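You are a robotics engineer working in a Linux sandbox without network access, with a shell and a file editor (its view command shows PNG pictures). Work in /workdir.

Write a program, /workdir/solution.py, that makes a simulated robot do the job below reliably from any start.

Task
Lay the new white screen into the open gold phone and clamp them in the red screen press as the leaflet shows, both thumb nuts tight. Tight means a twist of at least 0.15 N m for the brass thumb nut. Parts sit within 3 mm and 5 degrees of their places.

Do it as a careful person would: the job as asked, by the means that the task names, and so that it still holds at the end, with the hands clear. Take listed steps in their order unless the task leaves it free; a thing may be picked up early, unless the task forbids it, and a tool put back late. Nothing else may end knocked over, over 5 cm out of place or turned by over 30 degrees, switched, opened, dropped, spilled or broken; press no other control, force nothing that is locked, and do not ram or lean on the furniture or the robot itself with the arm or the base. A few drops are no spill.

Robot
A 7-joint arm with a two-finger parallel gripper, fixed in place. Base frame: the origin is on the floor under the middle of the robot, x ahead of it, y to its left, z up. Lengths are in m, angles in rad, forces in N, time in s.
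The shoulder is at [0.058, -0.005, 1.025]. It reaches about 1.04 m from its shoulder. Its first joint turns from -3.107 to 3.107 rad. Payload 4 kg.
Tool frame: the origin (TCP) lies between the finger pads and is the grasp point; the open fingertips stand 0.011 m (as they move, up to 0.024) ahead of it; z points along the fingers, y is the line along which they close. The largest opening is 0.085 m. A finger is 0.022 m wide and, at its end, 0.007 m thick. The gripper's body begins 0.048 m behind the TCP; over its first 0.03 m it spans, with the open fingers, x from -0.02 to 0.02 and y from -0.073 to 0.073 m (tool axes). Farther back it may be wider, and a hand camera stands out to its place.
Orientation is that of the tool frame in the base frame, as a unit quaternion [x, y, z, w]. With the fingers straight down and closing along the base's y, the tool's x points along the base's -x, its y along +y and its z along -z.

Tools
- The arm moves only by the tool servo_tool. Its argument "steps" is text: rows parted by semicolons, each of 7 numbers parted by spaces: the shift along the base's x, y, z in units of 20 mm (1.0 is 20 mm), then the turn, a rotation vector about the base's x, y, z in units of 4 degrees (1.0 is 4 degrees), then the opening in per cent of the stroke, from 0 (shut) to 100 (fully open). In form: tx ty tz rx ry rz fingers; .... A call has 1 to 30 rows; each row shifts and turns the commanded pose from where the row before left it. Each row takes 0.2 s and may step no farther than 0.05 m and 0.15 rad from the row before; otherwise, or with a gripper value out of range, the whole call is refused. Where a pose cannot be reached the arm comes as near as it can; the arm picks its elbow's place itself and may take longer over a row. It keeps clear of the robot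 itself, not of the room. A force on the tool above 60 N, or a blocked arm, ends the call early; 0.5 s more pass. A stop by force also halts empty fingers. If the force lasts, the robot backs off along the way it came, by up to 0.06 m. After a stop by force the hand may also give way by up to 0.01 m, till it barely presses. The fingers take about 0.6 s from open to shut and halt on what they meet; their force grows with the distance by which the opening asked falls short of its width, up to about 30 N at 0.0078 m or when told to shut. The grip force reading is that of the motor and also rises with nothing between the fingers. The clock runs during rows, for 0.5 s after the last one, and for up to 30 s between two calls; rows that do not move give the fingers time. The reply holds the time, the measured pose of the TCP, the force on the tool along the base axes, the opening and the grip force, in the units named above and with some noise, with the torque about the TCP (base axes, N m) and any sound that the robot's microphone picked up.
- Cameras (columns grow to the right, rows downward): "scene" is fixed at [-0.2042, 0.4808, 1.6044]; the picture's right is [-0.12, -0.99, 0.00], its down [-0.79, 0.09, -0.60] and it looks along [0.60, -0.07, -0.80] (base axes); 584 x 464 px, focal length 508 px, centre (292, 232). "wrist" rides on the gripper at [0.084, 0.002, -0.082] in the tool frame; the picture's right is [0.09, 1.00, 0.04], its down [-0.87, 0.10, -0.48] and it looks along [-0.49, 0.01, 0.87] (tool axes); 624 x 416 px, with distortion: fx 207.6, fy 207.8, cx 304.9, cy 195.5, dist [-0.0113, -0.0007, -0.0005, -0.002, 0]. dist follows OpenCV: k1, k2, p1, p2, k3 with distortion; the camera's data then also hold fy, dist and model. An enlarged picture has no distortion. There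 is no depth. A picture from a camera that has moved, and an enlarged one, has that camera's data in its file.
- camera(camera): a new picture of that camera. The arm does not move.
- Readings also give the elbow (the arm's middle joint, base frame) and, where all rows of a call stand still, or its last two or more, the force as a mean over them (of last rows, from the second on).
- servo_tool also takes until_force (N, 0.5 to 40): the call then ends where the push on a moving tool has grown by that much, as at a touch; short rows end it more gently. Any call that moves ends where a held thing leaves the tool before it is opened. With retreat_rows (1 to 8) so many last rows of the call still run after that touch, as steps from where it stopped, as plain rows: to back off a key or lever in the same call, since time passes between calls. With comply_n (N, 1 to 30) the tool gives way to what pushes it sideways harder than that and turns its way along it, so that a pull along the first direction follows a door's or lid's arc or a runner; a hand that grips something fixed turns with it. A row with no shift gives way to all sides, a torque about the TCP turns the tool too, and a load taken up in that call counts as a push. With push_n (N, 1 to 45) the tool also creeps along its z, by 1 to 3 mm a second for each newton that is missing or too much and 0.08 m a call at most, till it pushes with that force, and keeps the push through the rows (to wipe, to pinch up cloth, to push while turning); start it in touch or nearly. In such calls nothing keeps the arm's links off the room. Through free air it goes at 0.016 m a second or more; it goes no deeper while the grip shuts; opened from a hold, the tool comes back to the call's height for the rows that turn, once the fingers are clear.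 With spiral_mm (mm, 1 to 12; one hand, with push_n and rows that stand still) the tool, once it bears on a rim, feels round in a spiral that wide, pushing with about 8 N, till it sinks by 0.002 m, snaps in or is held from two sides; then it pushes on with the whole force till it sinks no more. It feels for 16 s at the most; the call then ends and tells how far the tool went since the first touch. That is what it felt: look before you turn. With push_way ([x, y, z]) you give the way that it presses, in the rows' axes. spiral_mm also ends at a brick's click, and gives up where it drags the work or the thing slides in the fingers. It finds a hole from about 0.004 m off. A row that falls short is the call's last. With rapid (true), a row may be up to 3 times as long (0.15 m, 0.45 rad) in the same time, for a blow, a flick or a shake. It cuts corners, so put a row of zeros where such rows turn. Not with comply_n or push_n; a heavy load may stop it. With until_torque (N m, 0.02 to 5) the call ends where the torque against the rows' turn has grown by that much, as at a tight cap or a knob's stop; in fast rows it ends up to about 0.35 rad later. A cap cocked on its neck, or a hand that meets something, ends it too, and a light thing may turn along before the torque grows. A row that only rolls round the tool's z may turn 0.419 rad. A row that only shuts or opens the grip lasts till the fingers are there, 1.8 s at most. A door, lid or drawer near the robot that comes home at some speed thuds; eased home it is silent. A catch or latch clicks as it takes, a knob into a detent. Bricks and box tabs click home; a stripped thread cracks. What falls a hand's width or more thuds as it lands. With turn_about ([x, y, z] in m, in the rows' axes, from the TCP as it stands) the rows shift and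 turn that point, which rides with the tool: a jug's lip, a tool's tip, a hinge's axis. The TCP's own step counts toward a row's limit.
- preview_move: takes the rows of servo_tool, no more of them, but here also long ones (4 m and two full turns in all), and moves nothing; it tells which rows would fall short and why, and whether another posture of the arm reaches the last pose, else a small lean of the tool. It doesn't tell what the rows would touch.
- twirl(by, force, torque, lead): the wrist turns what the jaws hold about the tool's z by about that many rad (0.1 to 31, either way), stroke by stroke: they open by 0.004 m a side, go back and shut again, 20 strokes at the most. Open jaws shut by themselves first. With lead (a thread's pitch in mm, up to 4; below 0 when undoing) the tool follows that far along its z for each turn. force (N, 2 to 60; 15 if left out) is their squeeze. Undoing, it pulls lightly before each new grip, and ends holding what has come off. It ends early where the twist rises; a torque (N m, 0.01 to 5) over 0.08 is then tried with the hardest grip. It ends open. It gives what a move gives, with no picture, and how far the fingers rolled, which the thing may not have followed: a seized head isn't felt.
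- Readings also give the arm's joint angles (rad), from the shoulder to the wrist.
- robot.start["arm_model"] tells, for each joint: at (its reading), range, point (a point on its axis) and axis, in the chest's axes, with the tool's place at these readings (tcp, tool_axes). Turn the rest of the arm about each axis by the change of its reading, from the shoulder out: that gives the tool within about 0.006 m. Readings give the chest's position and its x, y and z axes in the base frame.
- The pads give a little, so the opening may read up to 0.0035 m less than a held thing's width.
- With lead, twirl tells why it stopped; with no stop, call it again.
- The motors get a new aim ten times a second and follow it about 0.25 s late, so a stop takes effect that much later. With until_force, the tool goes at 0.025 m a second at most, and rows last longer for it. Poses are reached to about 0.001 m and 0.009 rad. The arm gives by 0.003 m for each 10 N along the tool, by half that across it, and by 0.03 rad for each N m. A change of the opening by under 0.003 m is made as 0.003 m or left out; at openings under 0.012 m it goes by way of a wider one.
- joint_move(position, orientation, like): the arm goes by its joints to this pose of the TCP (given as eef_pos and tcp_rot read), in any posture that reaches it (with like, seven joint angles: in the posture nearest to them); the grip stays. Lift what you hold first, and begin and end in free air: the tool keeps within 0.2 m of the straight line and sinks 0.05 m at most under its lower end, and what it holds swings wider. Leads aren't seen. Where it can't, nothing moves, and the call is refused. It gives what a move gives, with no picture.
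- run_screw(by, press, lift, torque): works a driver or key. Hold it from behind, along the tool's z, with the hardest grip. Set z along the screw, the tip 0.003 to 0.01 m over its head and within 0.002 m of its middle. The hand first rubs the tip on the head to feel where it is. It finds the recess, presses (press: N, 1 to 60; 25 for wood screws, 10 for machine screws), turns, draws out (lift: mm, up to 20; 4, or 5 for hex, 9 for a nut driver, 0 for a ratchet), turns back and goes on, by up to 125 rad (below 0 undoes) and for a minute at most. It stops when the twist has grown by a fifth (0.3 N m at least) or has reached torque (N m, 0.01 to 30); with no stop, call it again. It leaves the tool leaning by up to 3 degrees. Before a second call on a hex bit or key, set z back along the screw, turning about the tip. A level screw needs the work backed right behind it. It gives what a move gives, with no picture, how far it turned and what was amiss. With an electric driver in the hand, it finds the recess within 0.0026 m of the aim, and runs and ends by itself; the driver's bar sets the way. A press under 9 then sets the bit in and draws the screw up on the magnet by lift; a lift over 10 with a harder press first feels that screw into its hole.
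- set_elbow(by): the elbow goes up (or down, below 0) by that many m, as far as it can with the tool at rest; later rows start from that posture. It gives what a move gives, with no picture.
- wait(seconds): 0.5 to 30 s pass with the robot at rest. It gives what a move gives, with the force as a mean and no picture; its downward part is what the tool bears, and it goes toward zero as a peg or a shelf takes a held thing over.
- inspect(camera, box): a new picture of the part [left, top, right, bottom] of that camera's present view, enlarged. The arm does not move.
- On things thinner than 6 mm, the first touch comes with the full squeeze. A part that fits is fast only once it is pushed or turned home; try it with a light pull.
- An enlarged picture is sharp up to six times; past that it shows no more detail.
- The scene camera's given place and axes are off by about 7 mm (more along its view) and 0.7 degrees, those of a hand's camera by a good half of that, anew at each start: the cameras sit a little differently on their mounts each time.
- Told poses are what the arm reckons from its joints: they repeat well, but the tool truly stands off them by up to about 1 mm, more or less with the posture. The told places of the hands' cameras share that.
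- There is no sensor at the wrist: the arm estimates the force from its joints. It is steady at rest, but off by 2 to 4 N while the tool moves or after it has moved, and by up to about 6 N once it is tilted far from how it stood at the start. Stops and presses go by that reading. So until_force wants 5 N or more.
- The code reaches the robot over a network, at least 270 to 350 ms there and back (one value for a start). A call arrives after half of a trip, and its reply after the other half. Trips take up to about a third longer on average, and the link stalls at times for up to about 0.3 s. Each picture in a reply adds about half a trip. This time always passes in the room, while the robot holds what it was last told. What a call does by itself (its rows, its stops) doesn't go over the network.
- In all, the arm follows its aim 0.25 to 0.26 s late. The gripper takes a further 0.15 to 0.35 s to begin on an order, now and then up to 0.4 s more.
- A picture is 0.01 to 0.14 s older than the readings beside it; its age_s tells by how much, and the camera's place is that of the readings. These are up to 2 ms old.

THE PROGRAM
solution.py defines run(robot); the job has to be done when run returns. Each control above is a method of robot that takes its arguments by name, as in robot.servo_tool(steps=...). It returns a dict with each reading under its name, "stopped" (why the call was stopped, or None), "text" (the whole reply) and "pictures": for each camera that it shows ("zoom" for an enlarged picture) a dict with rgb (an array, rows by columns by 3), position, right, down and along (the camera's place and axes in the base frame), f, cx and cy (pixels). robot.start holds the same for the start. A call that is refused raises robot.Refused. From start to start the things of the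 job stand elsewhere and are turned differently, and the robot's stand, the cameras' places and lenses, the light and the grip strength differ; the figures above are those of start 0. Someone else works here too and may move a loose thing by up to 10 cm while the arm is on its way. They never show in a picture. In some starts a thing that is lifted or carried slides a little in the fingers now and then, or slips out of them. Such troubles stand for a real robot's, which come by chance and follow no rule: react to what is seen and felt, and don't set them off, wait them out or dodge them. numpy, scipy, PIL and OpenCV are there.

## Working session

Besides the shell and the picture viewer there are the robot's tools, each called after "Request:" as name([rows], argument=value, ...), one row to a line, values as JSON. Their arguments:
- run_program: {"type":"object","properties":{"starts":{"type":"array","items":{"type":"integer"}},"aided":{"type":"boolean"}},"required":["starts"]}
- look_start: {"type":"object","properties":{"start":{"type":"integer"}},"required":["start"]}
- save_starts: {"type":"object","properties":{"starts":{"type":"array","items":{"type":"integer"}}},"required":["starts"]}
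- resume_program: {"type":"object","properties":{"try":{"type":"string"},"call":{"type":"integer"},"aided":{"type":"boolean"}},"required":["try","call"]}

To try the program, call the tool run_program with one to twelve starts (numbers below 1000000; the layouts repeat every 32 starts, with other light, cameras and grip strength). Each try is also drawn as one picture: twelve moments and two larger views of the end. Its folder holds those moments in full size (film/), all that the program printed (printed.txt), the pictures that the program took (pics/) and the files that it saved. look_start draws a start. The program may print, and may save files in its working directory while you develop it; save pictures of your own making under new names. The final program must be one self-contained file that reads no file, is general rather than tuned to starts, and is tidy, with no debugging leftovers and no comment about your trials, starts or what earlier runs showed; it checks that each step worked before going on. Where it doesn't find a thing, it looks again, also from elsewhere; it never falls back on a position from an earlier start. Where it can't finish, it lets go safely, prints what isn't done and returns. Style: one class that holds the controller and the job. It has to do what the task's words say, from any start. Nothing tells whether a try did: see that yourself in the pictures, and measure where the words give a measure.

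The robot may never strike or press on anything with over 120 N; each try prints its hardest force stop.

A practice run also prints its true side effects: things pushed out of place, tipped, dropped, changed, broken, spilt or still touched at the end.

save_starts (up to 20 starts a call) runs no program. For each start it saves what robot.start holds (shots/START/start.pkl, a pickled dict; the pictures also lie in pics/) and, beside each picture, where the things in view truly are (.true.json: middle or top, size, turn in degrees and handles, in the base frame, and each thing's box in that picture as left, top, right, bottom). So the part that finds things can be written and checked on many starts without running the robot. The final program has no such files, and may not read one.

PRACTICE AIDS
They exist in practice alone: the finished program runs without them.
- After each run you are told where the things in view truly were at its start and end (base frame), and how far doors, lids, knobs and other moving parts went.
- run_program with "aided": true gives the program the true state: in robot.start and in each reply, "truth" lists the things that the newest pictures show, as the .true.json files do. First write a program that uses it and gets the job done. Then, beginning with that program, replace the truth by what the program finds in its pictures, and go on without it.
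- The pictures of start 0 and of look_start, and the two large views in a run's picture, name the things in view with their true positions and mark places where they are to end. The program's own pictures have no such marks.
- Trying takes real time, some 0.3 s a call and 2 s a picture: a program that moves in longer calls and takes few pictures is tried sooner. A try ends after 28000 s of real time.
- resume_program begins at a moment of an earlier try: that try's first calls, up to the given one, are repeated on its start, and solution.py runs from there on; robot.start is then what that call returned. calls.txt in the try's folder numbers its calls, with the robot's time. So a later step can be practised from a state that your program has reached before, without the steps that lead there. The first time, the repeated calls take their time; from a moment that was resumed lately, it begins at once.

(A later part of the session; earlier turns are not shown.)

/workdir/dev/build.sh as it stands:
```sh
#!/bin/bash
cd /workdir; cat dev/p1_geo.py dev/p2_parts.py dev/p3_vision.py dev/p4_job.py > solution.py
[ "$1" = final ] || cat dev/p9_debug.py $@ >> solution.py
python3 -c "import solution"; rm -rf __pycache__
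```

Request:
run_program(starts=[144,145,146,147,148,149,150,151,152,153,155,157])

```text
start 144: the program ran to its end; ended at 1107 s after 343 calls; force stops 0; side effects: none; picture: runs/059_start144/film.png
truly, at the start (base frame, m): green silicone mould middle [0.178, 0.53, 0.783], turned 52.0 degrees; open gold phone middle [0.483, 0.297, 0.782], turned 46.0 degrees; new white screen middle [0.05, 0.637, 0.779], turned -114.0 degrees; blue foam pad middle [0.111, 0.583, 0.782], turned -126.0 degrees; silver pressure plate middle [0.411, 0.345, 0.781], turned 39.0 degrees; yellow cross bar middle [0.261, 0.391, 0.782], turned -38.0 degrees; white washer middle [0.554, 0.287, 0.781], turned -51.0 degrees; white washer middle [0.588, 0.256, 0.781], turned 125.0 degrees; brass thumb nut middle [0.518, 0.201, 0.778], turned -29.0 degrees; brass thumb nut middle [0.63, 0.181, 0.772], turned 4.0 degrees; red screen press middle [0.315, 0.46, 0.808], turned -38.0 degrees; long black board middle [0.297, 0.437, 0.772], turned -38.0 degrees; leaflet middle [0.387, 0.607, 0.898], turned -38.0 degrees
truly, at the end (base frame, m): green silicone mould middle [0.315, 0.46, 0.79], turned 142.0 degrees; open gold phone middle [0.315, 0.461, 0.794], turned -38.0 degrees; blue foam pad middle [0.315, 0.46, 0.803], turned -38.0 degrees; silver pressure plate middle [0.316, 0.46, 0.809], turned -39.0 degrees; yellow cross bar middle [0.316, 0.46, 0.816], turned -38.0 degrees; white washer middle [0.251, 0.51, 0.823], turned -13.0 degrees; white washer middle [0.379, 0.409, 0.823], turned 132.0 degrees; brass thumb nut middle [0.251, 0.51, 0.832], turned 6.0 degrees; brass thumb nut middle [0.379, 0.409, 0.832], turned 74.0 degrees; red screen press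 middle [0.315, 0.46, 0.808], turned -38.0 degrees; long black board middle [0.297, 0.437, 0.772], turned -38.0 degrees; leaflet middle [0.387, 0.607, 0.898], turned -38.0 degrees; UV lamp start key middle [0.62, 0.6, 0.843], slid to -0.0 (shut 0.0, open 0.001); screen cloth middle [0.649, 0.444, 0.766], its own corners [[0.543, 0.429, 0.766], [0.661, 0.341, 0.766], [0.752, 0.457, 0.766], [0.634, 0.545, 0.766]], 100% lying open; water bottle cap middle [0.748, 0.362, 0.933], turned -27.0 degrees; water bottle middle [0.748, 0.362, 0.851], turned -27.0 degrees
truly, parts that move: UV lamp start key slides from 0 (shut) to 1 (open) mm: -0 at the start, -0 to -0 on the way, -0 at the end; UV lamp drawer slides from 0 (shut) to 156 (open) mm: 0 at the start, 0 to 0 on the way, 0 at the end; ultrasonic bath lid turns from 0 (shut) to 105 (open) degrees: -0 at the start, -0 to -0 on the way, -0 at the end; ultrasonic bath start key slides from 0 (shut) to 1 (open) mm: -0 at the start, -0 to -0 on the way, -0 at the end; warming plate dial turns from 0 (shut) to 180 (open) degrees: 29.5 at the start, 29.5 to 29.5 on the way, 29.5 at the end
Done: all parts are in the press and both nuts are tight.

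start 145: the program ran to its end; ended at 3136 s after 705 calls; force stops 0; side effects: none; picture: runs/059_start145/film.png
truly, at the start (base frame, m): green silicone mould middle [0.31, 0.569, 0.779], turned 48.0 degrees; open gold phone middle [0.592, 0.299, 0.778], turned 45.0 degrees; new white screen middle [0.182, 0.68, 0.776], turned 20.0 degrees; blue foam pad middle [0.531, 0.354, 0.779], turned -119.0 degrees; silver pressure plate middle [0.249, 0.623, 0.777], turned -139.0 degrees; yellow cross bar middle [0.383, 0.425, 0.779], turned -42.0 degrees; white washer middle [0.665, 0.301, 0.777], turned -47.0 degrees; white washer middle [0.698, 0.27, 0.777], turned -26.0 degrees; brass thumb nut middle [0.639, 0.207, 0.775], turned 169.0 degrees; brass thumb nut middle [0.808, 0.274, 0.769], turned 82.0 degrees; red screen press middle [0.441, 0.49, 0.806], turned -42.0 degrees; long black board middle [0.422, 0.468, 0.768], turned -42.0 degrees; leaflet middle [0.523, 0.633, 0.895], turned -42.0 degrees; water bottle cap middle [0.853, 0.34, 0.929], turned -17.0 degrees; water bottle middle [0.853, 0.34, 0.848], turned -17.0 degrees
truly, at the end (base frame, m): green silicone mould middle [0.441, 0.491, 0.787], turned 138.0 degrees; open gold phone middle [0.441, 0.491, 0.792], turned -42.0 degrees; new white screen middle [0.441, 0.491, 0.795], turned -42.0 degrees; blue foam pad middle [0.442, 0.491, 0.8], turned -42.0 degrees; silver pressure plate middle [0.442, 0.489, 0.807], turned 138.0 degrees; yellow cross bar middle [0.442, 0.49, 0.814], turned -42.0 degrees; white washer middle [0.503, 0.434, 0.821], turned -34.0 degrees; white washer middle [0.38, 0.545, 0.821], turned -23.0 degrees; brass thumb nut middle [0.503, 0.434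, 0.831], turned 13.0 degrees; brass thumb nut middle [0.379, 0.546, 0.831], turned -108.0 degrees; leaflet middle [0.523, 0.633, 0.895], turned -42.0 degrees; red screen press middle [0.441, 0.49, 0.806], turned -42.0 degrees; long black board middle [0.422, 0.468, 0.768], turned -42.0 degrees; white phone middle [0.289, 0.83, 0.766], turned 48.0 degrees; warming plate switch middle [0.424, 0.905, 0.797], turned to -14.0 degrees (shut -14.0, open 14.0); tester contact lid middle [0.602, 0.88, 0.842], turned to -0.0 degrees (shut 0.0, open 105.0)
truly, parts that move: warming plate switch turns from -14 (shut) to 14 (open) degrees: -14 at the start, -14 to -14 on the way, -14 at the end; ultrasonic bath start key slides from 0 (shut) to 1 (open) mm: -0 at the start, -0 to -0 on the way, -0 at the end; ultrasonic bath lid turns from 0 (shut) to 105 (open) degrees: -0 at the start, -0 to -0 on the way, -0 at the end; UV lamp start key slides from 0 (shut) to 1 (open) mm: -0 at the start, -0 to -0 on the way, -0 at the end; warming plate dial turns from 0 (shut) to 180 (open) degrees: 100.7 at the start, 100.7 to 100.7 on the way, 100.7 at the end; tester contact lid turns from 0 (shut) to 105 (open) degrees: -0 at the start, -0 to -0 on the way, -0 at the end
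Trouble in laying the new screen: it slipped from the fingers.
Trouble in laying the new screen: the fingers missed it.
Done: all parts are in the press and both nuts are tight.

start 146: the program ran to its end; ended at 1196 s after 383 calls; force stops 0; side effects: none; picture: runs/059_start146/film.png
truly, at the start (base frame, m): green silicone mould middle [0.332, 0.533, 0.783], turned 49.0 degrees; open gold phone middle [0.559, 0.335, 0.782], turned -115.0 degrees; new white screen middle [0.209, 0.643, 0.78], turned -123.0 degrees; blue foam pad middle [0.619, 0.253, 0.783], turned 58.0 degrees; silver pressure plate middle [0.264, 0.586, 0.782], turned -131.0 degrees; yellow cross bar middle [0.411, 0.39, 0.783], turned -41.0 degrees; white washer middle [0.699, 0.268, 0.781], turned -30.0 degrees; white washer middle [0.733, 0.236, 0.781], turned 164.0 degrees; brass thumb nut middle [0.811, 0.236, 0.773], turned 19.0 degrees; brass thumb nut middle [0.672, 0.159, 0.779], turned -39.0 degrees; long black board middle [0.448, 0.433, 0.772], turned -41.0 degrees; red screen press middle [0.467, 0.454, 0.807], turned -41.0 degrees; leaflet middle [0.546, 0.599, 0.899], turned -41.0 degrees
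truly, at the end (base frame, m): green silicone mould middle [0.467, 0.454, 0.79], turned -41.0 degrees; open gold phone middle [0.467, 0.454, 0.794], turned -41.0 degrees; blue foam pad middle [0.467, 0.454, 0.802], turned 139.0 degrees; silver pressure plate middle [0.467, 0.454, 0.808], turned 139.0 degrees; yellow cross bar middle [0.466, 0.454, 0.815], turned -41.0 degrees; white washer middle [0.408, 0.505, 0.821], turned -12.0 degrees; white washer middle [0.525, 0.404, 0.821], turned 169.0 degrees; brass thumb nut middle [0.525, 0.403, 0.83], turned 155.0 degrees; brass thumb nut middle [0.408, 0.505, 0.83], turned 119.0 degrees; leaflet middle [0.546, 0.599, 0.899], turned -41.0 degrees; red screen press middle [0.467, 0.454, 0.807], turned -41.0 degrees; long black board middle [0.448, 0.433, 0.772], turned -41.0 degrees; white phone middle [0.309, 0.792, 0.77], turned 49.0 degrees; UV lamp start key middle [0.778, 0.576, 0.847], slid to -0.0 (shut 0.0, open 0.001); tester contact lid middle [0.615, 0.832, 0.843], turned to -0.0 degrees (shut 0.0, open 105.0); battery tester middle [0.605, 0.82, 0.806], turned -41.0 degrees
truly, parts that move: UV lamp start key slides from 0 (shut) to 1 (open) mm: -0 at the start, -0 to -0 on the way, -0 at the end; UV lamp drawer slides from 0 (shut) to 162 (open) mm: 0 at the start, 0 to 0 on the way, 0 at the end; ultrasonic bath lid turns from 0 (shut) to 105 (open) degrees: -0 at the start, -0 to -0 on the way, -0 at the end; ultrasonic bath start key slides from 0 (shut) to 1 (open) mm: -0 at the start, -0 to -0 on the way, -0 at the end; warming plate dial turns from 0 (shut) to 180 (open) degrees: 83.7 at the start, 83.7 to 83.7 on the way, 83.7 at the end; tester contact lid turns from 0 (shut) to 105 (open) degrees: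 -0 at the start, -0 to -0 on the way, -0 at the end
Trouble in laying the new screen: it slipped from the fingers.
Done: all parts are in the press and both nuts are tight.

start 147: the program ran to its end; ended at 1065 s after 344 calls; force stops 0; side effects: none; picture: runs/059_start147/film.png
truly, at the start (base frame, m): green silicone mould middle [0.309, 0.433, 0.769], turned 52.0 degrees; open gold phone middle [0.619, 0.203, 0.768], turned 50.0 degrees; new white screen middle [0.177, 0.534, 0.766], turned -142.0 degrees; blue foam pad middle [0.547, 0.236, 0.768], turned -131.0 degrees; silver pressure plate middle [0.242, 0.485, 0.767], turned -133.0 degrees; yellow cross bar middle [0.397, 0.283, 0.768], turned 139.0 degrees; white washer middle [0.691, 0.182, 0.767], turned -56.0 degrees; white washer middle [0.722, 0.156, 0.767], turned 132.0 degrees; brass thumb nut middle [0.547, 0.109, 0.76], turned 32.0 degrees; brass thumb nut middle [0.7, 0.264, 0.76], turned -159.0 degrees; long black board middle [0.429, 0.338, 0.758], turned -38.0 degrees; red screen press middle [0.447, 0.361, 0.797], turned -38.0 degrees; water bottle cap middle [0.848, 0.188, 0.919], turned 13.0 degrees
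truly, at the end (base frame, m): green silicone mould middle [0.447, 0.361, 0.778], turned -39.0 degrees; open gold phone middle [0.447, 0.361, 0.783], turned -39.0 degrees; blue foam pad middle [0.447, 0.36, 0.792], turned 141.0 degrees; silver pressure plate middle [0.447, 0.361, 0.799], turned 141.0 degrees; yellow cross bar middle [0.447, 0.361, 0.807], turned 141.0 degrees; white washer middle [0.378, 0.415, 0.814], turned -6.0 degrees; white washer middle [0.516, 0.305, 0.813], turned 133.0 degrees; brass thumb nut middle [0.379, 0.416, 0.824], turned 32.0 degrees; brass thumb nut middle [0.516, 0.306, 0.824], turned 114.0 degrees; leaflet middle [0.52, 0.508, 0.885], turned -38.0 degrees; red screen press middle [0.448, 0.361, 0.797], turned -39.0 degrees; long black board middle [0.429, 0.338, 0.758], turned -38.0 degrees; white phone middle [0.275, 0.69, 0.756], turned 52.0 degrees; warming plate switch middle [0.406, 0.768, 0.789], turned to -14.0 degrees (shut -14.0, open 14.0); tester contact lid middle [0.579, 0.744, 0.828], turned to -0.0 degrees (shut 0.0, open 105.0); battery tester middle [0.569, 0.731, 0.792], turned -38.0 degrees
truly, parts that move: UV lamp start key slides from 0 (shut) to 1 (open) mm: -0 at the start, -0 to -0 on the way, -0 at the end; ultrasonic bath start key slides from 0 (shut) to 1 (open) mm: -0 at the start, -0 to -0 on the way, -0 at the end; warming plate dial turns from 0 (shut) to 180 (open) degrees: 53.3 at the start, 53.3 to 53.3 on the way, 53.3 at the end; warming plate switch turns from -14 (shut) to 14 (open) degrees: -14 at the start, -14 to -14 on the way, -14 at the end; tester contact lid turns from 0 (shut) to 105 (open) degrees: -0 at the start, -0 to -0 on the way, -0 at the end
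Trouble in laying the gold phone: it slipped from the fingers.
Done: all parts are in the press and both nuts are tight.

start 148: the program ran to its end; ended at 987 s after 327 calls; force stops 0; side effects: none; picture: runs/059_start148/film.png
truly, at the start (base frame, m): green silicone mould middle [0.31, 0.495, 0.785], turned 51.0 degrees; open gold phone middle [0.242, 0.555, 0.784], turned 31.0 degrees; new white screen middle [0.172, 0.607, 0.782], turned -149.0 degrees; blue foam pad middle [0.555, 0.297, 0.784], turned 51.0 degrees; silver pressure plate middle [0.627, 0.239, 0.783], turned -130.0 degrees; yellow cross bar middle [0.395, 0.35, 0.784], turned -39.0 degrees; white washer middle [0.695, 0.233, 0.783], turned -32.0 degrees; white washer middle [0.734, 0.204, 0.783], turned 160.0 degrees; brass thumb nut middle [0.698, 0.097, 0.775], turned 115.0 degrees; brass thumb nut middle [0.688, 0.295, 0.781], turned 129.0 degrees; red screen press middle [0.451, 0.419, 0.81], turned -39.0 degrees; long black board middle [0.432, 0.396, 0.774], turned -39.0 degrees; leaflet middle [0.525, 0.565, 0.901], turned -39.0 degrees; screen cloth middle [0.785, 0.398, 0.769], its own corners [[0.678, 0.385, 0.769], [0.795, 0.295, 0.769], [0.887, 0.409, 0.769], [0.771, 0.499, 0.769]], 100% lying open; water bottle middle [0.872, 0.276, 0.854], turned -36.0 degrees
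truly, at the end (base frame, m): green silicone mould middle [0.451, 0.419, 0.792], turned -39.0 degrees; open gold phone middle [0.451, 0.42, 0.797], turned -39.0 degrees; new white screen middle [0.451, 0.42, 0.8], turned 141.0 degrees; blue foam pad middle [0.451, 0.419, 0.805], turned -39.0 degrees; silver pressure plate middle [0.451, 0.419, 0.812], turned 141.0 degrees; yellow cross bar middle [0.45, 0.419, 0.819], turned -39.0 degrees; white washer middle [0.387, 0.469, 0.825], turned -26.0 degrees; white washer middle [0.513, 0.368, 0.825], turned 166.0 degrees; brass thumb nut middle [0.514, 0.368, 0.835], turned -22.0 degrees; brass thumb nut middle [0.388, 0.47, 0.835], turned -11.0 degrees; leaflet middle [0.525, 0.565, 0.901], turned -39.0 degrees; red screen press middle [0.451, 0.419, 0.81], turned -39.0 degrees; long black board middle [0.432, 0.396, 0.774], turned -39.0 degrees; white phone middle [0.281, 0.75, 0.772], turned 51.0 degrees; UV lamp start key middle [0.78, 0.576, 0.845], slid to -0.0 (shut 0.0, open 0.001)
truly, parts that move: UV lamp start key slides from 0 (shut) to 1 (open) mm: -0 at the start, -0 to -0 on the way, -0 at the end; ultrasonic bath start key slides from 0 (shut) to 1 (open) mm: -0 at the start, -0 to -0 on the way, -0 at the end; ultrasonic bath lid turns from 0 (shut) to 105 (open) degrees: -0 at the start, -0 to -0 on the way, -0 at the end
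Done: all parts are in the press and both nuts are tight.

start 149: the program ran to its end; ended at 1121 s after 349 calls; force stops 0; side effects: none; picture: runs/059_start149/film.png
truly, at the start (base frame, m): green silicone mould middle [0.329, 0.494, 0.774], turned 42.0 degrees; open gold phone middle [0.529, 0.279, 0.772], turned 38.0 degrees; new white screen middle [0.217, 0.613, 0.77], turned -120.0 degrees; blue foam pad middle [0.567, 0.206, 0.773], turned 41.0 degrees; silver pressure plate middle [0.274, 0.559, 0.772], turned 52.0 degrees; yellow cross bar middle [0.386, 0.345, 0.773], turned 132.0 degrees; white washer middle [0.654, 0.193, 0.771], turned 139.0 degrees; white washer middle [0.686, 0.164, 0.771], turned -32.0 degrees; brass thumb nut middle [0.681, 0.274, 0.763], turned -51.0 degrees; brass thumb nut middle [0.765, 0.17, 0.763], turned -56.0 degrees; long black board middle [0.429, 0.384, 0.762], turned -48.0 degrees; red screen press middle [0.451, 0.404, 0.801], turned -48.0 degrees; leaflet middle [0.546, 0.538, 0.888], turned -48.0 degrees
truly, at the end (base frame, m): green silicone mould middle [0.451, 0.403, 0.782], turned 132.0 degrees; open gold phone middle [0.451, 0.404, 0.786], turned -48.0 degrees; blue foam pad middle [0.451, 0.404, 0.795], turned 132.0 degrees; silver pressure plate middle [0.451, 0.404, 0.803], turned 132.0 degrees; yellow cross bar middle [0.451, 0.403, 0.81], turned 132.0 degrees; white washer middle [0.393, 0.468, 0.817], turned 152.0 degrees; white washer middle [0.508, 0.339, 0.817], turned -20.0 degrees; brass thumb nut middle [0.393, 0.468, 0.827], turned 28.0 degrees; brass thumb nut middle [0.509, 0.34, 0.827], turned 105.0 degrees; leaflet middle [0.546, 0.538, 0.888],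 turned -48.0 degrees; red screen press middle [0.451, 0.404, 0.801], turned -48.0 degrees; long black board middle [0.429, 0.384, 0.762], turned -48.0 degrees; tester charge key middle [0.595, 0.685, 0.783], slid to -0.0 (shut 0.0, open 0.001); white phone middle [0.333, 0.757, 0.759], turned 42.0 degrees; warming plate switch middle [0.475, 0.816, 0.792], turned to -14.0 degrees (shut -14.0, open 14.0); warming plate dial middle [0.435, 0.851, 0.791], turned to 136.6 degrees (shut 0.0, open 180.0)
truly, parts that move: tester charge key slides from 0 (shut) to 1 (open) mm: -0 at the start, -0 to -0 on the way, -0 at the end; ultrasonic bath start key slides from 0 (shut) to 1 (open) mm: -0 at the start, -0 to -0 on the way, -0 at the end; ultrasonic bath lid turns from 0 (shut) to 105 (open) degrees: -0 at the start, -0 to -0 on the way, -0 at the end; UV lamp start key slides from 0 (shut) to 1 (open) mm: -0 at the start, -0 to -0 on the way, -0 at the end; warming plate dial turns from 0 (shut) to 180 (open) degrees: 136.6 at the start, 136.6 to 136.6 on the way, 136.6 at the end; warming plate switch turns from -14 (shut) to 14 (open) degrees: -14 at the start, -14 to -14 on the way, -14 at the end
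Done: all parts are in the press and both nuts are tight.

start 150: the program ran to its end; ended at 1331 s after 414 calls; force stops 0; side effects: none; picture: runs/059_start150/film.png
truly, at the start (base frame, m): green silicone mould middle [0.274, 0.476, 0.786], turned 51.0 degrees; open gold phone middle [0.21, 0.536, 0.785], turned -111.0 degrees; new white screen middle [0.139, 0.581, 0.783], turned 67.0 degrees; blue foam pad middle [0.511, 0.296, 0.786], turned 64.0 degrees; silver pressure plate middle [0.582, 0.227, 0.785], turned -137.0 degrees; yellow cross bar middle [0.379, 0.319, 0.786], turned 133.0 degrees; white washer middle [0.655, 0.212, 0.784], turned -45.0 degrees; white washer middle [0.689, 0.184, 0.784], turned -47.0 degrees; brass thumb nut middle [0.741, 0.246, 0.776], turned 103.0 degrees; brass thumb nut middle [0.792, 0.211, 0.776], turned -68.0 degrees
truly, at the end (base frame, m): green silicone mould middle [0.414, 0.399, 0.793], turned -40.0 degrees; open gold phone middle [0.413, 0.399, 0.797], turned -40.0 degrees; blue foam pad middle [0.412, 0.4, 0.805], turned 140.0 degrees; silver pressure plate middle [0.413, 0.4, 0.811], turned 140.0 degrees; yellow cross bar middle [0.413, 0.399, 0.818], turned 140.0 degrees; white washer middle [0.354, 0.448, 0.824], turned -11.0 degrees; white washer middle [0.472, 0.35, 0.824], turned -42.0 degrees; brass thumb nut middle [0.354, 0.447, 0.832], turned 114.0 degrees; brass thumb nut middle [0.472, 0.35, 0.832], turned -24.0 degrees; red screen press middle [0.413, 0.399, 0.81], turned -39.0 degrees; long black board middle [0.395, 0.377, 0.776], turned -39.0 degrees; leaflet middle [0.488, 0.546, 0.902], turned -39.0 degrees; screen cloth middle [0.747, 0.377, 0.77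], its own corners [[0.641, 0.364, 0.77], [0.757, 0.274, 0.77], [0.85, 0.387, 0.77], [0.734, 0.478, 0.77]], 100% lying open; water bottle middle [0.862, 0.301, 0.855], turned -35.0 degrees
truly, parts that move: warming plate switch turns from -14 (shut) to 14 (open) degrees: -14 at the start, -14 to -14 on the way, -14 at the end; UV lamp start key slides from 0 (shut) to 1 (open) mm: -0 at the start, -0 to -0 on the way, -0 at the end; warming plate dial turns from 0 (shut) to 180 (open) degrees: 50.2 at the start, 50.2 to 50.2 on the way, 50.2 at the end; ultrasonic bath lid turns from 0 (shut) to 105 (open) degrees: -0 at the start, -0 to -0 on the way, -0 at the end
Trouble in laying the left thumb nut: it slipped from the fingers.
Trouble in laying the right thumb nut: it slipped from the fingers.
Done: all parts are in the press and both nuts are tight.

start 151: the program ran to its end; ended at 1101 s after 355 calls; force stops 0; side effects: none; picture: runs/059_start151/film.png
truly, at the start (base frame, m): green silicone mould middle [0.287, 0.562, 0.785], turned 49.0 degrees; open gold phone middle [0.589, 0.296, 0.783], turned 65.0 degrees; new white screen middle [0.16, 0.669, 0.781], turned -116.0 degrees; blue foam pad middle [0.219, 0.609, 0.784], turned -124.0 degrees; silver pressure plate middle [0.514, 0.359, 0.783], turned 48.0 degrees; yellow cross bar middle [0.366, 0.419, 0.784], turned -41.0 degrees; white washer middle [0.652, 0.294, 0.782], turned 138.0 degrees; white washer middle [0.689, 0.263, 0.782], turned -63.0 degrees; brass thumb nut middle [0.734, 0.34, 0.774], turned 155.0 degrees; brass thumb nut middle [0.726, 0.266, 0.78], turned -89.0 degrees; long black board middle [0.403, 0.462, 0.773], turned -41.0 degrees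; red screen press middle [0.421, 0.483, 0.811], turned -41.0 degrees; leaflet middle [0.501, 0.628, 0.899], turned -41.0 degrees
truly, at the end (base frame, m): green silicone mould middle [0.421, 0.483, 0.792], turned 139.0 degrees; open gold phone middle [0.421, 0.483, 0.797], turned -41.0 degrees; new white screen middle [0.422, 0.483, 0.8], turned -41.0 degrees; blue foam pad middle [0.422, 0.484, 0.805], turned -40.0 degrees; silver pressure plate middle [0.422, 0.483, 0.812], turned 139.0 degrees; yellow cross bar middle [0.422, 0.482, 0.82], turned -41.0 degrees; white washer middle [0.357, 0.538, 0.826], turned 146.0 degrees; white washer middle [0.485, 0.427, 0.826], turned -59.0 degrees; brass thumb nut middle [0.485, 0.428, 0.836], turned 150.0 degrees; brass thumb nut middle [0.358, 0.538, 0.836], turned 175.0 degrees; red screen press middle [0.421, 0.483, 0.811], turned -41.0 degrees; long black board middle [0.403, 0.462, 0.773], turned -41.0 degrees; leaflet middle [0.501, 0.628, 0.899], turned -41.0 degrees; screen cloth middle [0.755, 0.452, 0.768], its own corners [[0.648, 0.443, 0.768], [0.762, 0.349, 0.768], [0.858, 0.46, 0.768], [0.744, 0.554, 0.768]], 100% lying open; water bottle cap middle [0.828, 0.328, 0.934], turned 10.0 degrees; water bottle middle [0.828, 0.328, 0.853], turned 10.0 degrees
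truly, parts that move: tester contact lid turns from 0 (shut) to 105 (open) degrees: -0 at the start, -0 to -0 on the way, -0 at the end; warming plate switch turns from -14 (shut) to 14 (open) degrees: -14 at the start, -14 to -14 on the way, -14 at the end; ultrasonic bath start key slides from 0 (shut) to 1 (open) mm: -0 at the start, -0 to -0 on the way, -0 at the end; warming plate dial turns from 0 (shut) to 180 (open) degrees: 40.6 at the start, 40.6 to 40.6 on the way, 40.6 at the end; ultrasonic bath lid turns from 0 (shut) to 105 (open) degrees: -0 at the start, -0 to -0 on the way, -0 at the end
Trouble in laying the new screen: it slipped from the fingers.
Trouble in laying the left washer: it slipped from the fingers.
Done: all parts are in the press and both nuts are tight.

start 152: the program ran to its end; ended at 1732 s after 532 calls; force stops 0; side effects: none; picture: runs/059_start152/film.png
truly, at the start (base frame, m): green silicone mould middle [0.235, 0.524, 0.77], turned 50.0 degrees; open gold phone middle [0.468, 0.326, 0.769], turned 70.0 degrees; new white screen middle [0.105, 0.634, 0.767], turned 52.0 degrees; blue foam pad middle [0.166, 0.588, 0.77], turned -121.0 degrees; silver pressure plate middle [0.532, 0.278, 0.769], turned -103.0 degrees; yellow cross bar middle [0.332, 0.367, 0.77], turned 139.0 degrees; white washer middle [0.603, 0.261, 0.768], turned -31.0 degrees; white washer middle [0.635, 0.232, 0.768], turned -63.0 degrees; brass thumb nut middle [0.617, 0.349, 0.76], turned 10.0 degrees; brass thumb nut middle [0.633, 0.129, 0.76], turned 19.0 degrees; water bottle cap middle [0.767, 0.299, 0.92], turned -77.0 degrees
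truly, at the end (base frame, m): green silicone mould middle [0.369, 0.448, 0.777], turned 139.0 degrees; open gold phone middle [0.369, 0.448, 0.782], turned -41.0 degrees; blue foam pad middle [0.369, 0.449, 0.79], turned -42.0 degrees; silver pressure plate middle [0.368, 0.448, 0.797], turned -41.0 degrees; yellow cross bar middle [0.369, 0.448, 0.804], turned 139.0 degrees; white washer middle [0.306, 0.501, 0.81], turned -43.0 degrees; white washer middle [0.429, 0.394, 0.81], turned -37.0 degrees; brass thumb nut middle [0.307, 0.501, 0.819], turned 84.0 degrees; brass thumb nut middle [0.429, 0.394, 0.82], turned -106.0 degrees; red screen press middle [0.368, 0.447, 0.795], turned -41.0 degrees; long black board middle [0.35, 0.425, 0.759], turned -40.0 degrees; leaflet middle [0.447, 0.593, 0.885], turned -40.0 degrees; screen cloth middle [0.703, 0.419, 0.754], its own corners [[0.596, 0.409, 0.754], [0.71, 0.316, 0.754], [0.806, 0.428, 0.754], [0.691, 0.521, 0.754]], 100% lying open; water bottle cap middle [0.767, 0.299, 0.92], turned -77.0 degrees; water bottle middle [0.767, 0.299, 0.839], turned -77.0 degrees
truly, parts that move: UV lamp start key slides from 0 (shut) to 1 (open) mm: -0 at the start, -0 to -0 on the way, -0 at the end; ultrasonic bath lid turns from 0 (shut) to 105 (open) degrees: -0 at the start, -0 to -0 on the way, -0 at the end; ultrasonic bath start key slides from 0 (shut) to 1 (open) mm: -0 at the start, -0 to -0 on the way, -0 at the end; warming plate dial turns from 0 (shut) to 180 (open) degrees: 45.3 at the start, 45.3 to 45.3 on the way, 45.3 at the end; warming plate switch turns from -14 (shut) to 14 (open) degrees: -14 at the start, -14 to -14 on the way, -14 at the end
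Trouble in laying the pressure plate: it slipped from the fingers.
Trouble in laying the left washer: the fingers missed it.
Trouble in laying the left washer: it slipped from the fingers.
Trouble in tightening the thumb nuts: they do not come tight.
Done: all parts are in the press and both nuts are tight.

start 153: the program ran to its end; ended at 1442 s after 413 calls; force stops 0; side effects: none; picture: runs/059_start153/film.png
truly, at the start (base frame, m): green silicone mould middle [0.307, 0.536, 0.776], turned 50.0 degrees; open gold phone middle [0.535, 0.344, 0.775], turned 50.0 degrees; new white screen middle [0.176, 0.641, 0.773], turned 69.0 degrees; blue foam pad middle [0.235, 0.573, 0.775], turned 58.0 degrees; silver pressure plate middle [0.601, 0.296, 0.774], turned -126.0 degrees; yellow cross bar middle [0.383, 0.395, 0.775], turned -40.0 degrees; white washer middle [0.666, 0.28, 0.774], turned 138.0 degrees; white washer middle [0.698, 0.254, 0.774], turned -54.0 degrees; brass thumb nut middle [0.763, 0.212, 0.766], turned -94.0 degrees; brass thumb nut middle [0.618, 0.219, 0.772], turned 85.0 degrees; long black board middle [0.421, 0.44, 0.765], turned -40.0 degrees; red screen press middle [0.44, 0.462, 0.803], turned -40.0 degrees
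truly, at the end (base frame, m): green silicone mould middle [0.44, 0.463, 0.784], turned 140.0 degrees; open gold phone middle [0.44, 0.463, 0.789], turned -40.0 degrees; blue foam pad middle [0.44, 0.463, 0.798], turned 140.0 degrees; silver pressure plate middle [0.44, 0.462, 0.805], turned -40.0 degrees; yellow cross bar middle [0.44, 0.462, 0.812], turned -40.0 degrees; white washer middle [0.375, 0.517, 0.819], turned 147.0 degrees; white washer middle [0.504, 0.407, 0.819], turned -33.0 degrees; brass thumb nut middle [0.375, 0.518, 0.829], turned 80.0 degrees; brass thumb nut middle [0.505, 0.408, 0.828], turned -127.0 degrees; red screen press middle [0.44, 0.463, 0.803], turned -40.0 degrees; long black board middle [0.421, 0.44, 0.765], turned -40.0 degrees; leaflet middle [0.516, 0.608, 0.892], turned -40.0 degrees; screen cloth middle [0.773, 0.435, 0.76], its own corners [[0.666, 0.424, 0.76], [0.781, 0.332, 0.76], [0.876, 0.445, 0.76], [0.761, 0.537, 0.76]], 100% lying open; water bottle cap middle [0.891, 0.365, 0.926], turned -61.0 degrees; water bottle middle [0.891, 0.365, 0.845], turned -61.0 degrees; UV curing lamp middle [0.763, 0.714, 0.81], turned -40.0 degrees
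truly, parts that move: warming plate switch turns from -14 (shut) to 14 (open) degrees: -14 at the start, -14 to -14 on the way, -14 at the end; ultrasonic bath start key slides from 0 (shut) to 1 (open) mm: -0 at the start, -0 to -0 on the way, -0 at the end; ultrasonic bath lid turns from 0 (shut) to 105 (open) degrees: -0 at the start, -0 to -0 on the way, -0 at the end; UV lamp start key slides from 0 (shut) to 1 (open) mm: -0 at the start, -0 to -0 on the way, -0 at the end; warming plate dial turns from 0 (shut) to 180 (open) degrees: 114.8 at the start, 114.8 to 114.8 on the way, 114.8 at the end
Trouble in laying the foam pad: it slipped from the fingers.
Trouble in laying the left washer: it slipped from the fingers.
Done: all parts are in the press and both nuts are tight.

start 155: the program ran to its end; ended at 1163 s after 368 calls; force stops 0; side effects: none; picture: runs/059_start155/film.png
truly, at the start (base frame, m): green silicone mould middle [0.279, 0.455, 0.772], turned 49.0 degrees; open gold phone middle [0.495, 0.233, 0.77], turned -134.0 degrees; new white screen middle [0.147, 0.565, 0.768], turned -138.0 degrees; blue foam pad middle [0.591, 0.203, 0.771], turned 35.0 degrees; silver pressure plate middle [0.214, 0.517, 0.77], turned 42.0 degrees; yellow cross bar middle [0.361, 0.31, 0.771], turned -41.0 degrees; white washer middle [0.656, 0.179, 0.769], turned -26.0 degrees; white washer middle [0.689, 0.147, 0.769], turned 161.0 degrees; brass thumb nut middle [0.647, 0.268, 0.762], turned -165.0 degrees; brass thumb nut middle [0.682, 0.191, 0.768], turned 57.0 degrees
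truly, at the end (base frame, m): green silicone mould middle [0.416, 0.374, 0.78], turned -41.0 degrees; open gold phone middle [0.415, 0.374, 0.785], turned -41.0 degrees; new white screen middle [0.415, 0.374, 0.788], turned 139.0 degrees; blue foam pad middle [0.417, 0.375, 0.794], turned -41.0 degrees; silver pressure plate middle [0.417, 0.375, 0.801], turned -41.0 degrees; yellow cross bar middle [0.416, 0.374, 0.809], turned -41.0 degrees; white washer middle [0.349, 0.432, 0.815], turned -22.0 degrees; white washer middle [0.481, 0.317, 0.816], turned 150.0 degrees; brass thumb nut middle [0.482, 0.317, 0.826], turned -18.0 degrees; brass thumb nut middle [0.35, 0.431, 0.826], turned 105.0 degrees; red screen press middle [0.416, 0.374, 0.8], turned -41.0 degrees; long black board middle [0.398, 0.353, 0.761], turned -41.0 degrees; leaflet middle [0.495, 0.519, 0.887], turned -41.0 degrees; screen cloth middle [0.75, 0.344, 0.755], its own corners [[0.643, 0.334, 0.755], [0.757, 0.241, 0.755], [0.853, 0.352, 0.755], [0.739, 0.446, 0.755]], 100% lying open; water bottle cap middle [0.827, 0.25, 0.922], turned -68.0 degrees; water bottle middle [0.827, 0.25, 0.84], turned -68.0 degrees
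truly, parts that move: UV lamp drawer slides from 0 (shut) to 157 (open) mm: 0 at the start, 0 to 0 on the way, 0 at the end; ultrasonic bath start key slides from 0 (shut) to 1 (open) mm: -0 at the start, -0 to -0 on the way, -0 at the end; ultrasonic bath lid turns from 0 (shut) to 105 (open) degrees: -0 at the start, -0 to -0 on the way, -0 at the end; UV lamp start key slides from 0 (shut) to 1 (open) mm: -0 at the start, -0 to -0 on the way, -0 at the end; warming plate dial turns from 0 (shut) to 180 (open) degrees: 55.3 at the start, 55.3 to 55.3 on the way, 55.3 at the end; warming plate switch turns from -14 (shut) to 14 (open) degrees: -14 at the start, -14 to -14 on the way, -14 at the end
Trouble in laying the right thumb nut: it slipped from the fingers.
Done: all parts are in the press and both nuts are tight.

start 157: the program ran to its end; ended at 1296 s after 382 calls; force stops 0; side effects: none; picture: runs/059_start157/film.png
truly, at the start (base frame, m): green silicone mould middle [0.26, 0.591, 0.774], turned 51.0 degrees; open gold phone middle [0.499, 0.399, 0.773], turned -121.0 degrees; new white screen middle [0.126, 0.706, 0.77], turned 58.0 degrees; blue foam pad middle [0.556, 0.342, 0.773], turned 53.0 degrees; silver pressure plate middle [0.188, 0.643, 0.772], turned 65.0 degrees; yellow cross bar middle [0.345, 0.446, 0.773], turned -39.0 degrees; white washer middle [0.647, 0.329, 0.771], turned 174.0 degrees; white washer middle [0.68, 0.302, 0.771], turned 163.0 degrees; brass thumb nut middle [0.762, 0.3, 0.763], turned 150.0 degrees; brass thumb nut middle [0.664, 0.237, 0.769], turned -81.0 degrees
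truly, at the end (base frame, m): green silicone mould middle [0.401, 0.514, 0.782], turned 141.0 degrees; open gold phone middle [0.401, 0.514, 0.786], turned -39.0 degrees; blue foam pad middle [0.399, 0.515, 0.795], turned 141.0 degrees; silver pressure plate middle [0.399, 0.515, 0.802], turned 142.0 degrees; yellow cross bar middle [0.4, 0.514, 0.81], turned -39.0 degrees; white washer middle [0.466, 0.46, 0.817], turned 177.0 degrees; brass thumb nut middle [0.334, 0.568, 0.826], turned -113.0 degrees; brass thumb nut middle [0.467, 0.46, 0.827], turned -178.0 degrees; red screen press middle [0.4, 0.514, 0.801], turned -39.0 degrees; long black board middle [0.382, 0.491, 0.762], turned -39.0 degrees; leaflet middle [0.474, 0.66, 0.889], turned -39.0 degrees; UV lamp start key middle [0.707, 0.649, 0.833], slid to -0.0 (shut 0.0, open 0.001); screen cloth middle [0.734, 0.492, 0.757], its own corners [[0.627, 0.479, 0.757], [0.744, 0.389, 0.757], [0.837, 0.503, 0.757], [0.72, 0.593, 0.757]], 100% lying open; water bottle cap middle [0.819, 0.409, 0.923], turned 11.0 degrees; water bottle middle [0.819, 0.409, 0.842], turned 11.0 degrees; UV lamp drawer middle [0.698, 0.745, 0.774], slid to 0.0 (shut 0.0, open 0.155)
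truly, parts that move: UV lamp start key slides from 0 (shut) to 1 (open) mm: -0 at the start, -0 to -0 on the way, -0 at the end; UV lamp drawer slides from 0 (shut) to 155 (open) mm: 0 at the start, 0 to 0 on the way, 0 at the end; ultrasonic bath lid turns from 0 (shut) to 105 (open) degrees: -0 at the start, -0 to -0 on the way, -0 at the end; ultrasonic bath start key slides from 0 (shut) to 1 (open) mm: -0 at the start, -0 to -0 on the way, -0 at the end; warming plate dial turns from 0 (shut) to 180 (open) degrees: 40.3 at the start, 40.3 to 40.3 on the way, 40.3 at the end; warming plate switch turns from -14 (shut) to 14 (open) degrees: -14 at the start, -14 to -14 on the way, -14 at the end
Done: all parts are in the press and both nuts are tight.
```

```bash
cd /workdir && ls runs/059_start152 runs/059_start152/film; grep -n twirl runs/059_start152/calls.txt | cut -c1-330; echo; grep -n twirl runs/059_start157/calls.txt | cut -c1-330
```

```text
runs/059_start152:
calls.txt
film
film.png
pics
printed.txt
solution.py

runs/059_start152/film:
00_0s.png
01_45s.png
02_93s.png
03_159s.png
04_223s.png
05_350s.png
06_488s.png
07_777s.png
08_1004s.png
09_1244s.png
10_1477s.png
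11_1732s.png
289:289 698.3 s twirl
297:297 777.0 s twirl
305:305 857.2 s twirl
313:313 936.8 s twirl
321:321 963.1 s twirl
329:329 1003.9 s twirl
337:337 1029.4 s twirl
344:344 1052.8 s twirl
351:351 1087.2 s twirl
358:358 1109.7 s twirl
365:365 1142.6 s twirl
372:372 1164.1 s twirl
379:379 1188.7 s twirl
386:386 1213.1 s twirl
393:393 1244.0 s twirl
400:400 1265.0 s twirl
407:407 1296.4 s twirl
414:414 1318.7 s twirl
421:421 1350.6 s twirl
428:428 1373.7 s twirl
435:435 1399.5 s twirl
442:442 1422.9 s twirl
449:449 1455.9 s twirl
456:456 1476.9 s twirl
463:463 1503.6 s twirl
470:470 1524.4 s twirl
479:479 1555.0 s twirl
486:486 1575.1 s twirl
493:493 1601.7 s twirl
500:500 1623.3 s twirl
507:507 1652.3 s twirl
514:514 1676.3 s twirl
521:521 1700.3 s twirl
528:528 1723.9 s twirl

290:290 806.5 s twirl
298:298 885.4 s twirl
306:306 964.8 s twirl
314:314 1043.3 s twirl
322:322 1079.8 s twirl
329:329 1100.9 s twirl
336:336 1125.1 s twirl
343:343 1150.0 s twirl
350:350 1174.4 s twirl
357:357 1209.2 s twirl
364:364 1239.0 s twirl
371:371 1264.3 s twirl
378:378 1287.9 s twirl
```

View /workdir/runs/059_start145/film.png

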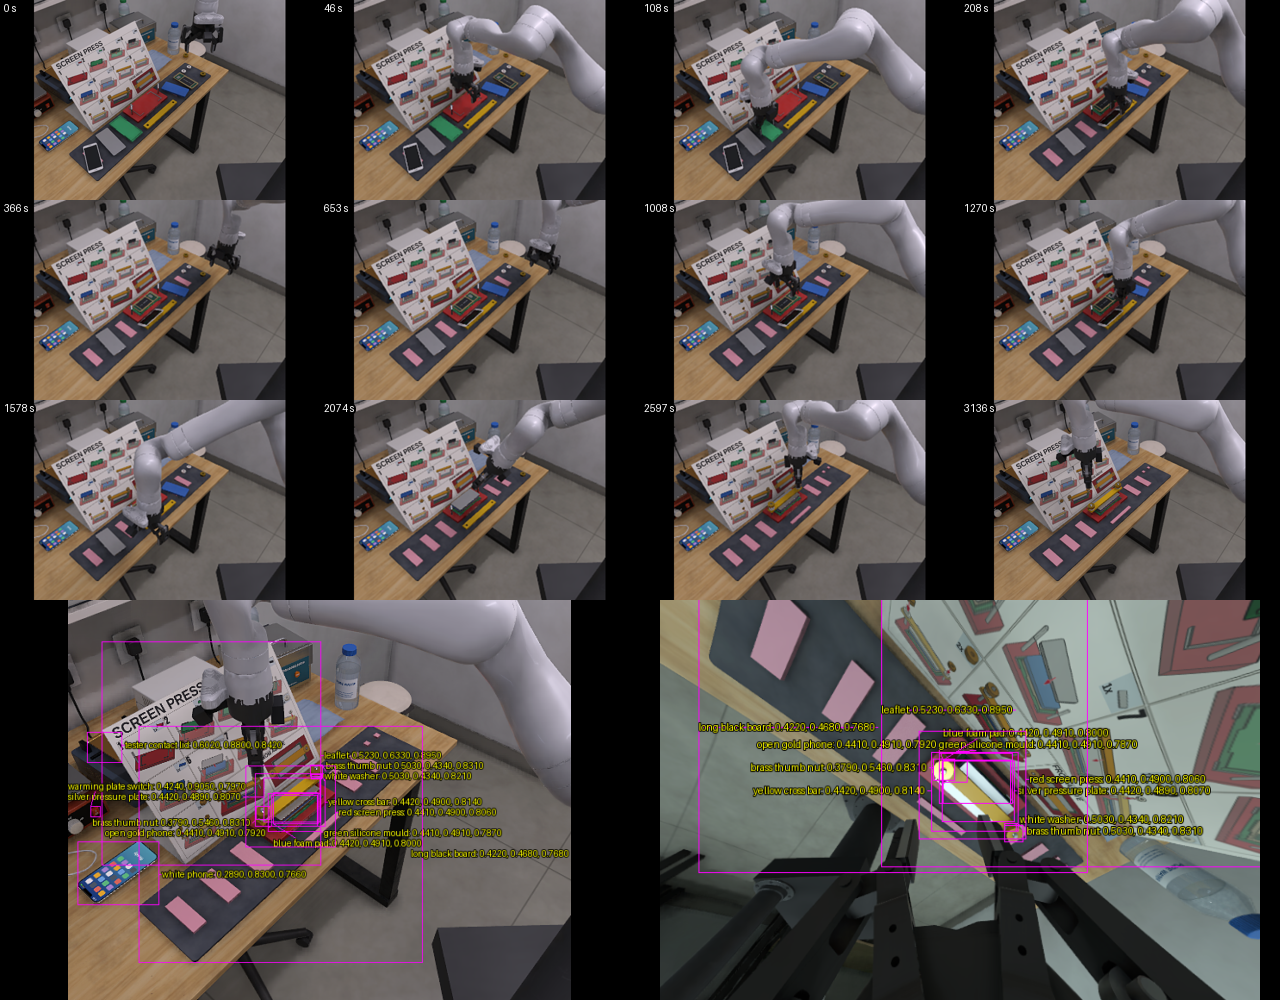

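```bash
cd /workdir && dev/build.sh && tail -3 solution.py | cut -c1-80
```

```text
    _log('END',j.reading['clock'],'cpu',round(_time.process_time()-t0)); _F[0].c
def _load(j,name,n): vars(j).update(_pk.loads(_pk.load(open(f'/workdir/runs/{nam
_wrap('sight_press',lambda j,o,*a:(a,o,j.press[:3,3]*1e3,round(yaw_of(j.press)/D
```

Request:
run_program(starts=[152])

```text
start 152: the program ran to its end; ended at 1112 s after 354 calls; force stops 0; side effects: none; picture: runs/060_start152/film.png
truly, at the start (base frame, m): green silicone mould middle [0.235, 0.524, 0.77], turned 50.0 degrees; open gold phone middle [0.468, 0.326, 0.769], turned 70.0 degrees; new white screen middle [0.105, 0.634, 0.767], turned 52.0 degrees; blue foam pad middle [0.166, 0.588, 0.77], turned -121.0 degrees; silver pressure plate middle [0.532, 0.278, 0.769], turned -103.0 degrees; yellow cross bar middle [0.332, 0.367, 0.77], turned 139.0 degrees; white washer middle [0.603, 0.261, 0.768], turned -31.0 degrees; white washer middle [0.635, 0.232, 0.768], turned -63.0 degrees; brass thumb nut middle [0.617, 0.349, 0.76], turned 10.0 degrees; brass thumb nut middle [0.633, 0.129, 0.76], turned 19.0 degrees; water bottle cap middle [0.767, 0.299, 0.92], turned -77.0 degrees
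truly, at the end (base frame, m): green silicone mould middle [0.369, 0.447, 0.777], turned 139.0 degrees; open gold phone middle [0.369, 0.447, 0.782], turned -41.0 degrees; blue foam pad middle [0.368, 0.448, 0.79], turned -41.0 degrees; silver pressure plate middle [0.369, 0.447, 0.797], turned -41.0 degrees; yellow cross bar middle [0.369, 0.446, 0.804], turned 139.0 degrees; white washer middle [0.43, 0.393, 0.81], turned -28.0 degrees; white washer middle [0.307, 0.5, 0.81], turned -71.0 degrees; brass thumb nut middle [0.307, 0.5, 0.819], turned 110.0 degrees; brass thumb nut middle [0.43, 0.394, 0.82], turned -147.0 degrees; leaflet middle [0.447, 0.593, 0.885], turned -40.0 degrees; red screen press middle [0.369, 0.447, 0.795], turned -41.0 degrees; long black board middle [0.351, 0.426, 0.759], turned -40.0 degrees; white phone middle [0.208, 0.783, 0.756], turned 50.0 degrees; warming plate switch middle [0.342, 0.854, 0.79], turned to -14.0 degrees (shut -14.0, open 14.0); tester contact lid middle [0.523, 0.831, 0.821], turned to -0.0 degrees (shut 0.0, open 105.0); warming plate dial middle [0.295, 0.885, 0.79], turned to 45.3 degrees (shut 0.0, open 180.0)
truly, parts that move: UV lamp start key slides from 0 (shut) to 1 (open) mm: -0 at the start, -0 to -0 on the way, -0 at the end; ultrasonic bath lid turns from 0 (shut) to 105 (open) degrees: -0 at the start, -0 to -0 on the way, -0 at the end; ultrasonic bath start key slides from 0 (shut) to 1 (open) mm: -0 at the start, -0 to -0 on the way, -0 at the end; warming plate dial turns from 0 (shut) to 180 (open) degrees: 45.3 at the start, 45.3 to 45.3 on the way, 45.3 at the end; warming plate switch turns from -14 (shut) to 14 (open) degrees: -14 at the start, -14 to -14 on the way, -14 at the end;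 tester contact lid turns from 0 (shut) to 105 (open) degrees: -0 at the start, -0 to -0 on the way, -0 at the end
Done: all parts are in the press and both nuts are tight.
```

```bash
cd /workdir && cp dev/final_b.py solution.py; d=$(ls -d runs/060*); grep -E 'fingers rolled|turn_nut|FAIL' $d/dbg.txt | sed 's/ \+/ /g; s/\/ stopped.*|/|/' | cut -c1-260
```

```text
[261] > mean force: [-0.36, -0.49, -0.91] / fingers rolled: 16.005 / strokes: 6 | None
[264] turn_nut [81. 0.1 59.8 0.5 0.4 12.9] gap 4.8 False
[269] > mean force: [0.91, 1.63, -2.0] / fingers rolled: 16.005 / strokes: 6 | None
[272] turn_nut [-81.1 -0.1 59.7 0.3 0.6 -8.9] gap 4.7 False
[277] > mean force: [-1.49, -0.14, -0.99] / fingers rolled: 16.005 / strokes: 6 | None
[280] turn_nut [81.1 -0.2 56.7 0.3 0.2 20. ] gap 1.7 False
[285] > mean force: [0.01, 1.7, -1.45] / fingers rolled: 16.005 / strokes: 6 | None
[288] turn_nut [-81. -0.1 56.7 0.3 0.5 6.1] gap 1.7 False
[293] > mean force: [-0.94, 0.49, -0.88] / fingers rolled: 4.433 / strokes: 2 | None
[296] turn_nut [81.1 0.2 55.6 0.5 0.1 37.4] gap 0.7 False
[301] > mean force: [-0.85, 0.99, -1.02] / fingers rolled: 4.782 / strokes: 3 | None
[304] turn_nut [-80.9 -0. 56. -0.7 0.4 2. ] gap 1.0 False
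[308] > mean force: [-0.9, 0.75, -0.39] / fingers rolled: 3.142 / strokes: 2 | None
[311] turn_nut [-81.1 -0.2 55.5 0.4 0.5 1.5] gap 0.5 False
[315] > mean force: [-0.37, -0.26, -0.75] / fingers rolled: 3.142 / strokes: 2 | None
[318] turn_nut [81.1 0.1 55.1 0.2 0.6 37.1] gap 0.1 False
[322] > mean force: [-1.14, 0.89, -1.38] / fingers rolled: 3.142 / strokes: 3 | None
[325] turn_nut [-80.9 -0. 54.5 -0.2 0.4 17.4] gap -0.4 False
[329] > mean force: [-1.95, 0.69, -1.66] / fingers rolled: 1.012 / strokes: 2 | the twist at the wrist rose to the torque asked for
[332] turn_nut [81.4 -0.1 54.9 -0.8 0. 46.1] gap -0.0 True
[336] > mean force: [-0.76, 0.24, -0.52] / fingers rolled: 0.367 / strokes: 2 | the twist at the wrist rose to the torque asked for
[339] turn_nut [-81.2 0. 54.8 -0.6 0.1 15.6] gap -0.2 True
[343] > mean force: [-0.75, 0.51, 0.5] / fingers rolled: 0.035 / strokes: 2 | the twist at the wrist rose to the torque asked for
[346] turn_nut [81.3 -0.2 55.2 -0.5 -0.3 58.1] gap 0.2 True
[350] > mean force: [-1.79, 0.46, -1.4] / fingers rolled: 0.367 / strokes: 2 | the twist at the wrist rose to the torque asked for
[353] turn_nut [-80.9 0.3 54.6 -0.5 0. 15.3] gap -0.4 True
```

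```bash
cd /workdir && ls runs/059_start152/pics | grep png | tail -60 | tr '\n' ' '; sed -n '386,402p' runs/059_start152/calls.txt
cat > solution.py <<'E'
import numpy as np
SKIP=('clock','tcp_rot','joint angles','elbow','chest position','chest axes',"joints allow a turn about the tool's z of")
def say(o): print(' / '.join(l for l in o['text'].split('\n') if l.split(':')[0] not in SKIP))
def run(robot):
    o=robot.start; say(o)
    nuts=np.array([[0.3068,0.5007],[0.4293,0.3940]])
    from scipy.spatial.transform import Rotation as R
    z=o['eef_pos'][2]
    def go(o,p,w=48):
        d=(np.array(p)-o['eef_pos'])/0.02; n=int(np.linalg.norm(d))+2
        return robot.servo_tool(steps=';'.join([f'{d[0]/n} {d[1]/n} {d[2]/n} 0 0 0 {w}']*n+[f'0 0 0 0 0 0 {w}']*4))
    k=int(np.argmin(np.linalg.norm(nuts-o['eef_pos'][:2],axis=1))); off=np.array(o['eef_pos'][:2])-nuts[k]; print(k,off)
    for i in range(6):
        o=go(o,o['eef_pos']); o=go(o,[*o['eef_pos'][:2],z+.04]); k=1-k
        o=go(o,[*nuts[k]+off,z+.04]); o=go(o,[*nuts[k]+off,z])
        o=robot.twirl(by=3.14,force=40,torque=0.3,lead=1.25); print(k,end=' '); say(o)
    o=go(o,o['eef_pos']); o=go(o,[*o['eef_pos'][:2],z+.12])
E
```

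```text
369_zoom.png 374_zoom.png 377_zoom.png 383_zoom.png 386_zoom.png 391_zoom.png 393_zoom.png 399_zoom.png 401_zoom.png 406_zoom.png 408_zoom.png 414_zoom.png 416_zoom.png 421_zoom.png 423_zoom.png 428_zoom.png 431_zoom.png 436_zoom.png 438_zoom.png 443_zoom.png 445_zoom.png 451_zoom.png 453_zoom.png 458_zoom.png 460_zoom.png 465_zoom.png 467_zoom.png 473_zoom.png 475_zoom.png 480_zoom.png 482_zoom.png 487_zoom.png 489_zoom.png 495_zoom.png 497_zoom.png 502_zoom.png 504_zoom.png 509_zoom.png 511_zoom.png 517_zoom.png 519_zoom.png 524_zoom.png 526_zoom.png 531_zoom.png 535_zoom.png 541_zoom.png 543_zoom.png 548_zoom.png 550_zoom.png 555_zoom.png 557_zoom.png 562_zoom.png 564_zoom.png 570_zoom.png 572_zoom.png 577_zoom.png 579_zoom.png 584_zoom.png 586_zoom.png 592_zoom.png 386 1213.1 s twirl
387 1214.3 s servo_tool
388 1216.6 s servo_tool
389 1217.0 s inspect
390 1224.0 s servo_tool
391 1224.4 s inspect
392 1226.8 s servo_tool
393 1244.0 s twirl
394 1245.2 s servo_tool
395 1247.5 s servo_tool
396 1247.9 s inspect
397 1252.5 s servo_tool
398 1252.9 s inspect
399 1255.4 s servo_tool
400 1265.0 s twirl
401 1266.2 s servo_tool
402 1268.5 s servo_tool
```

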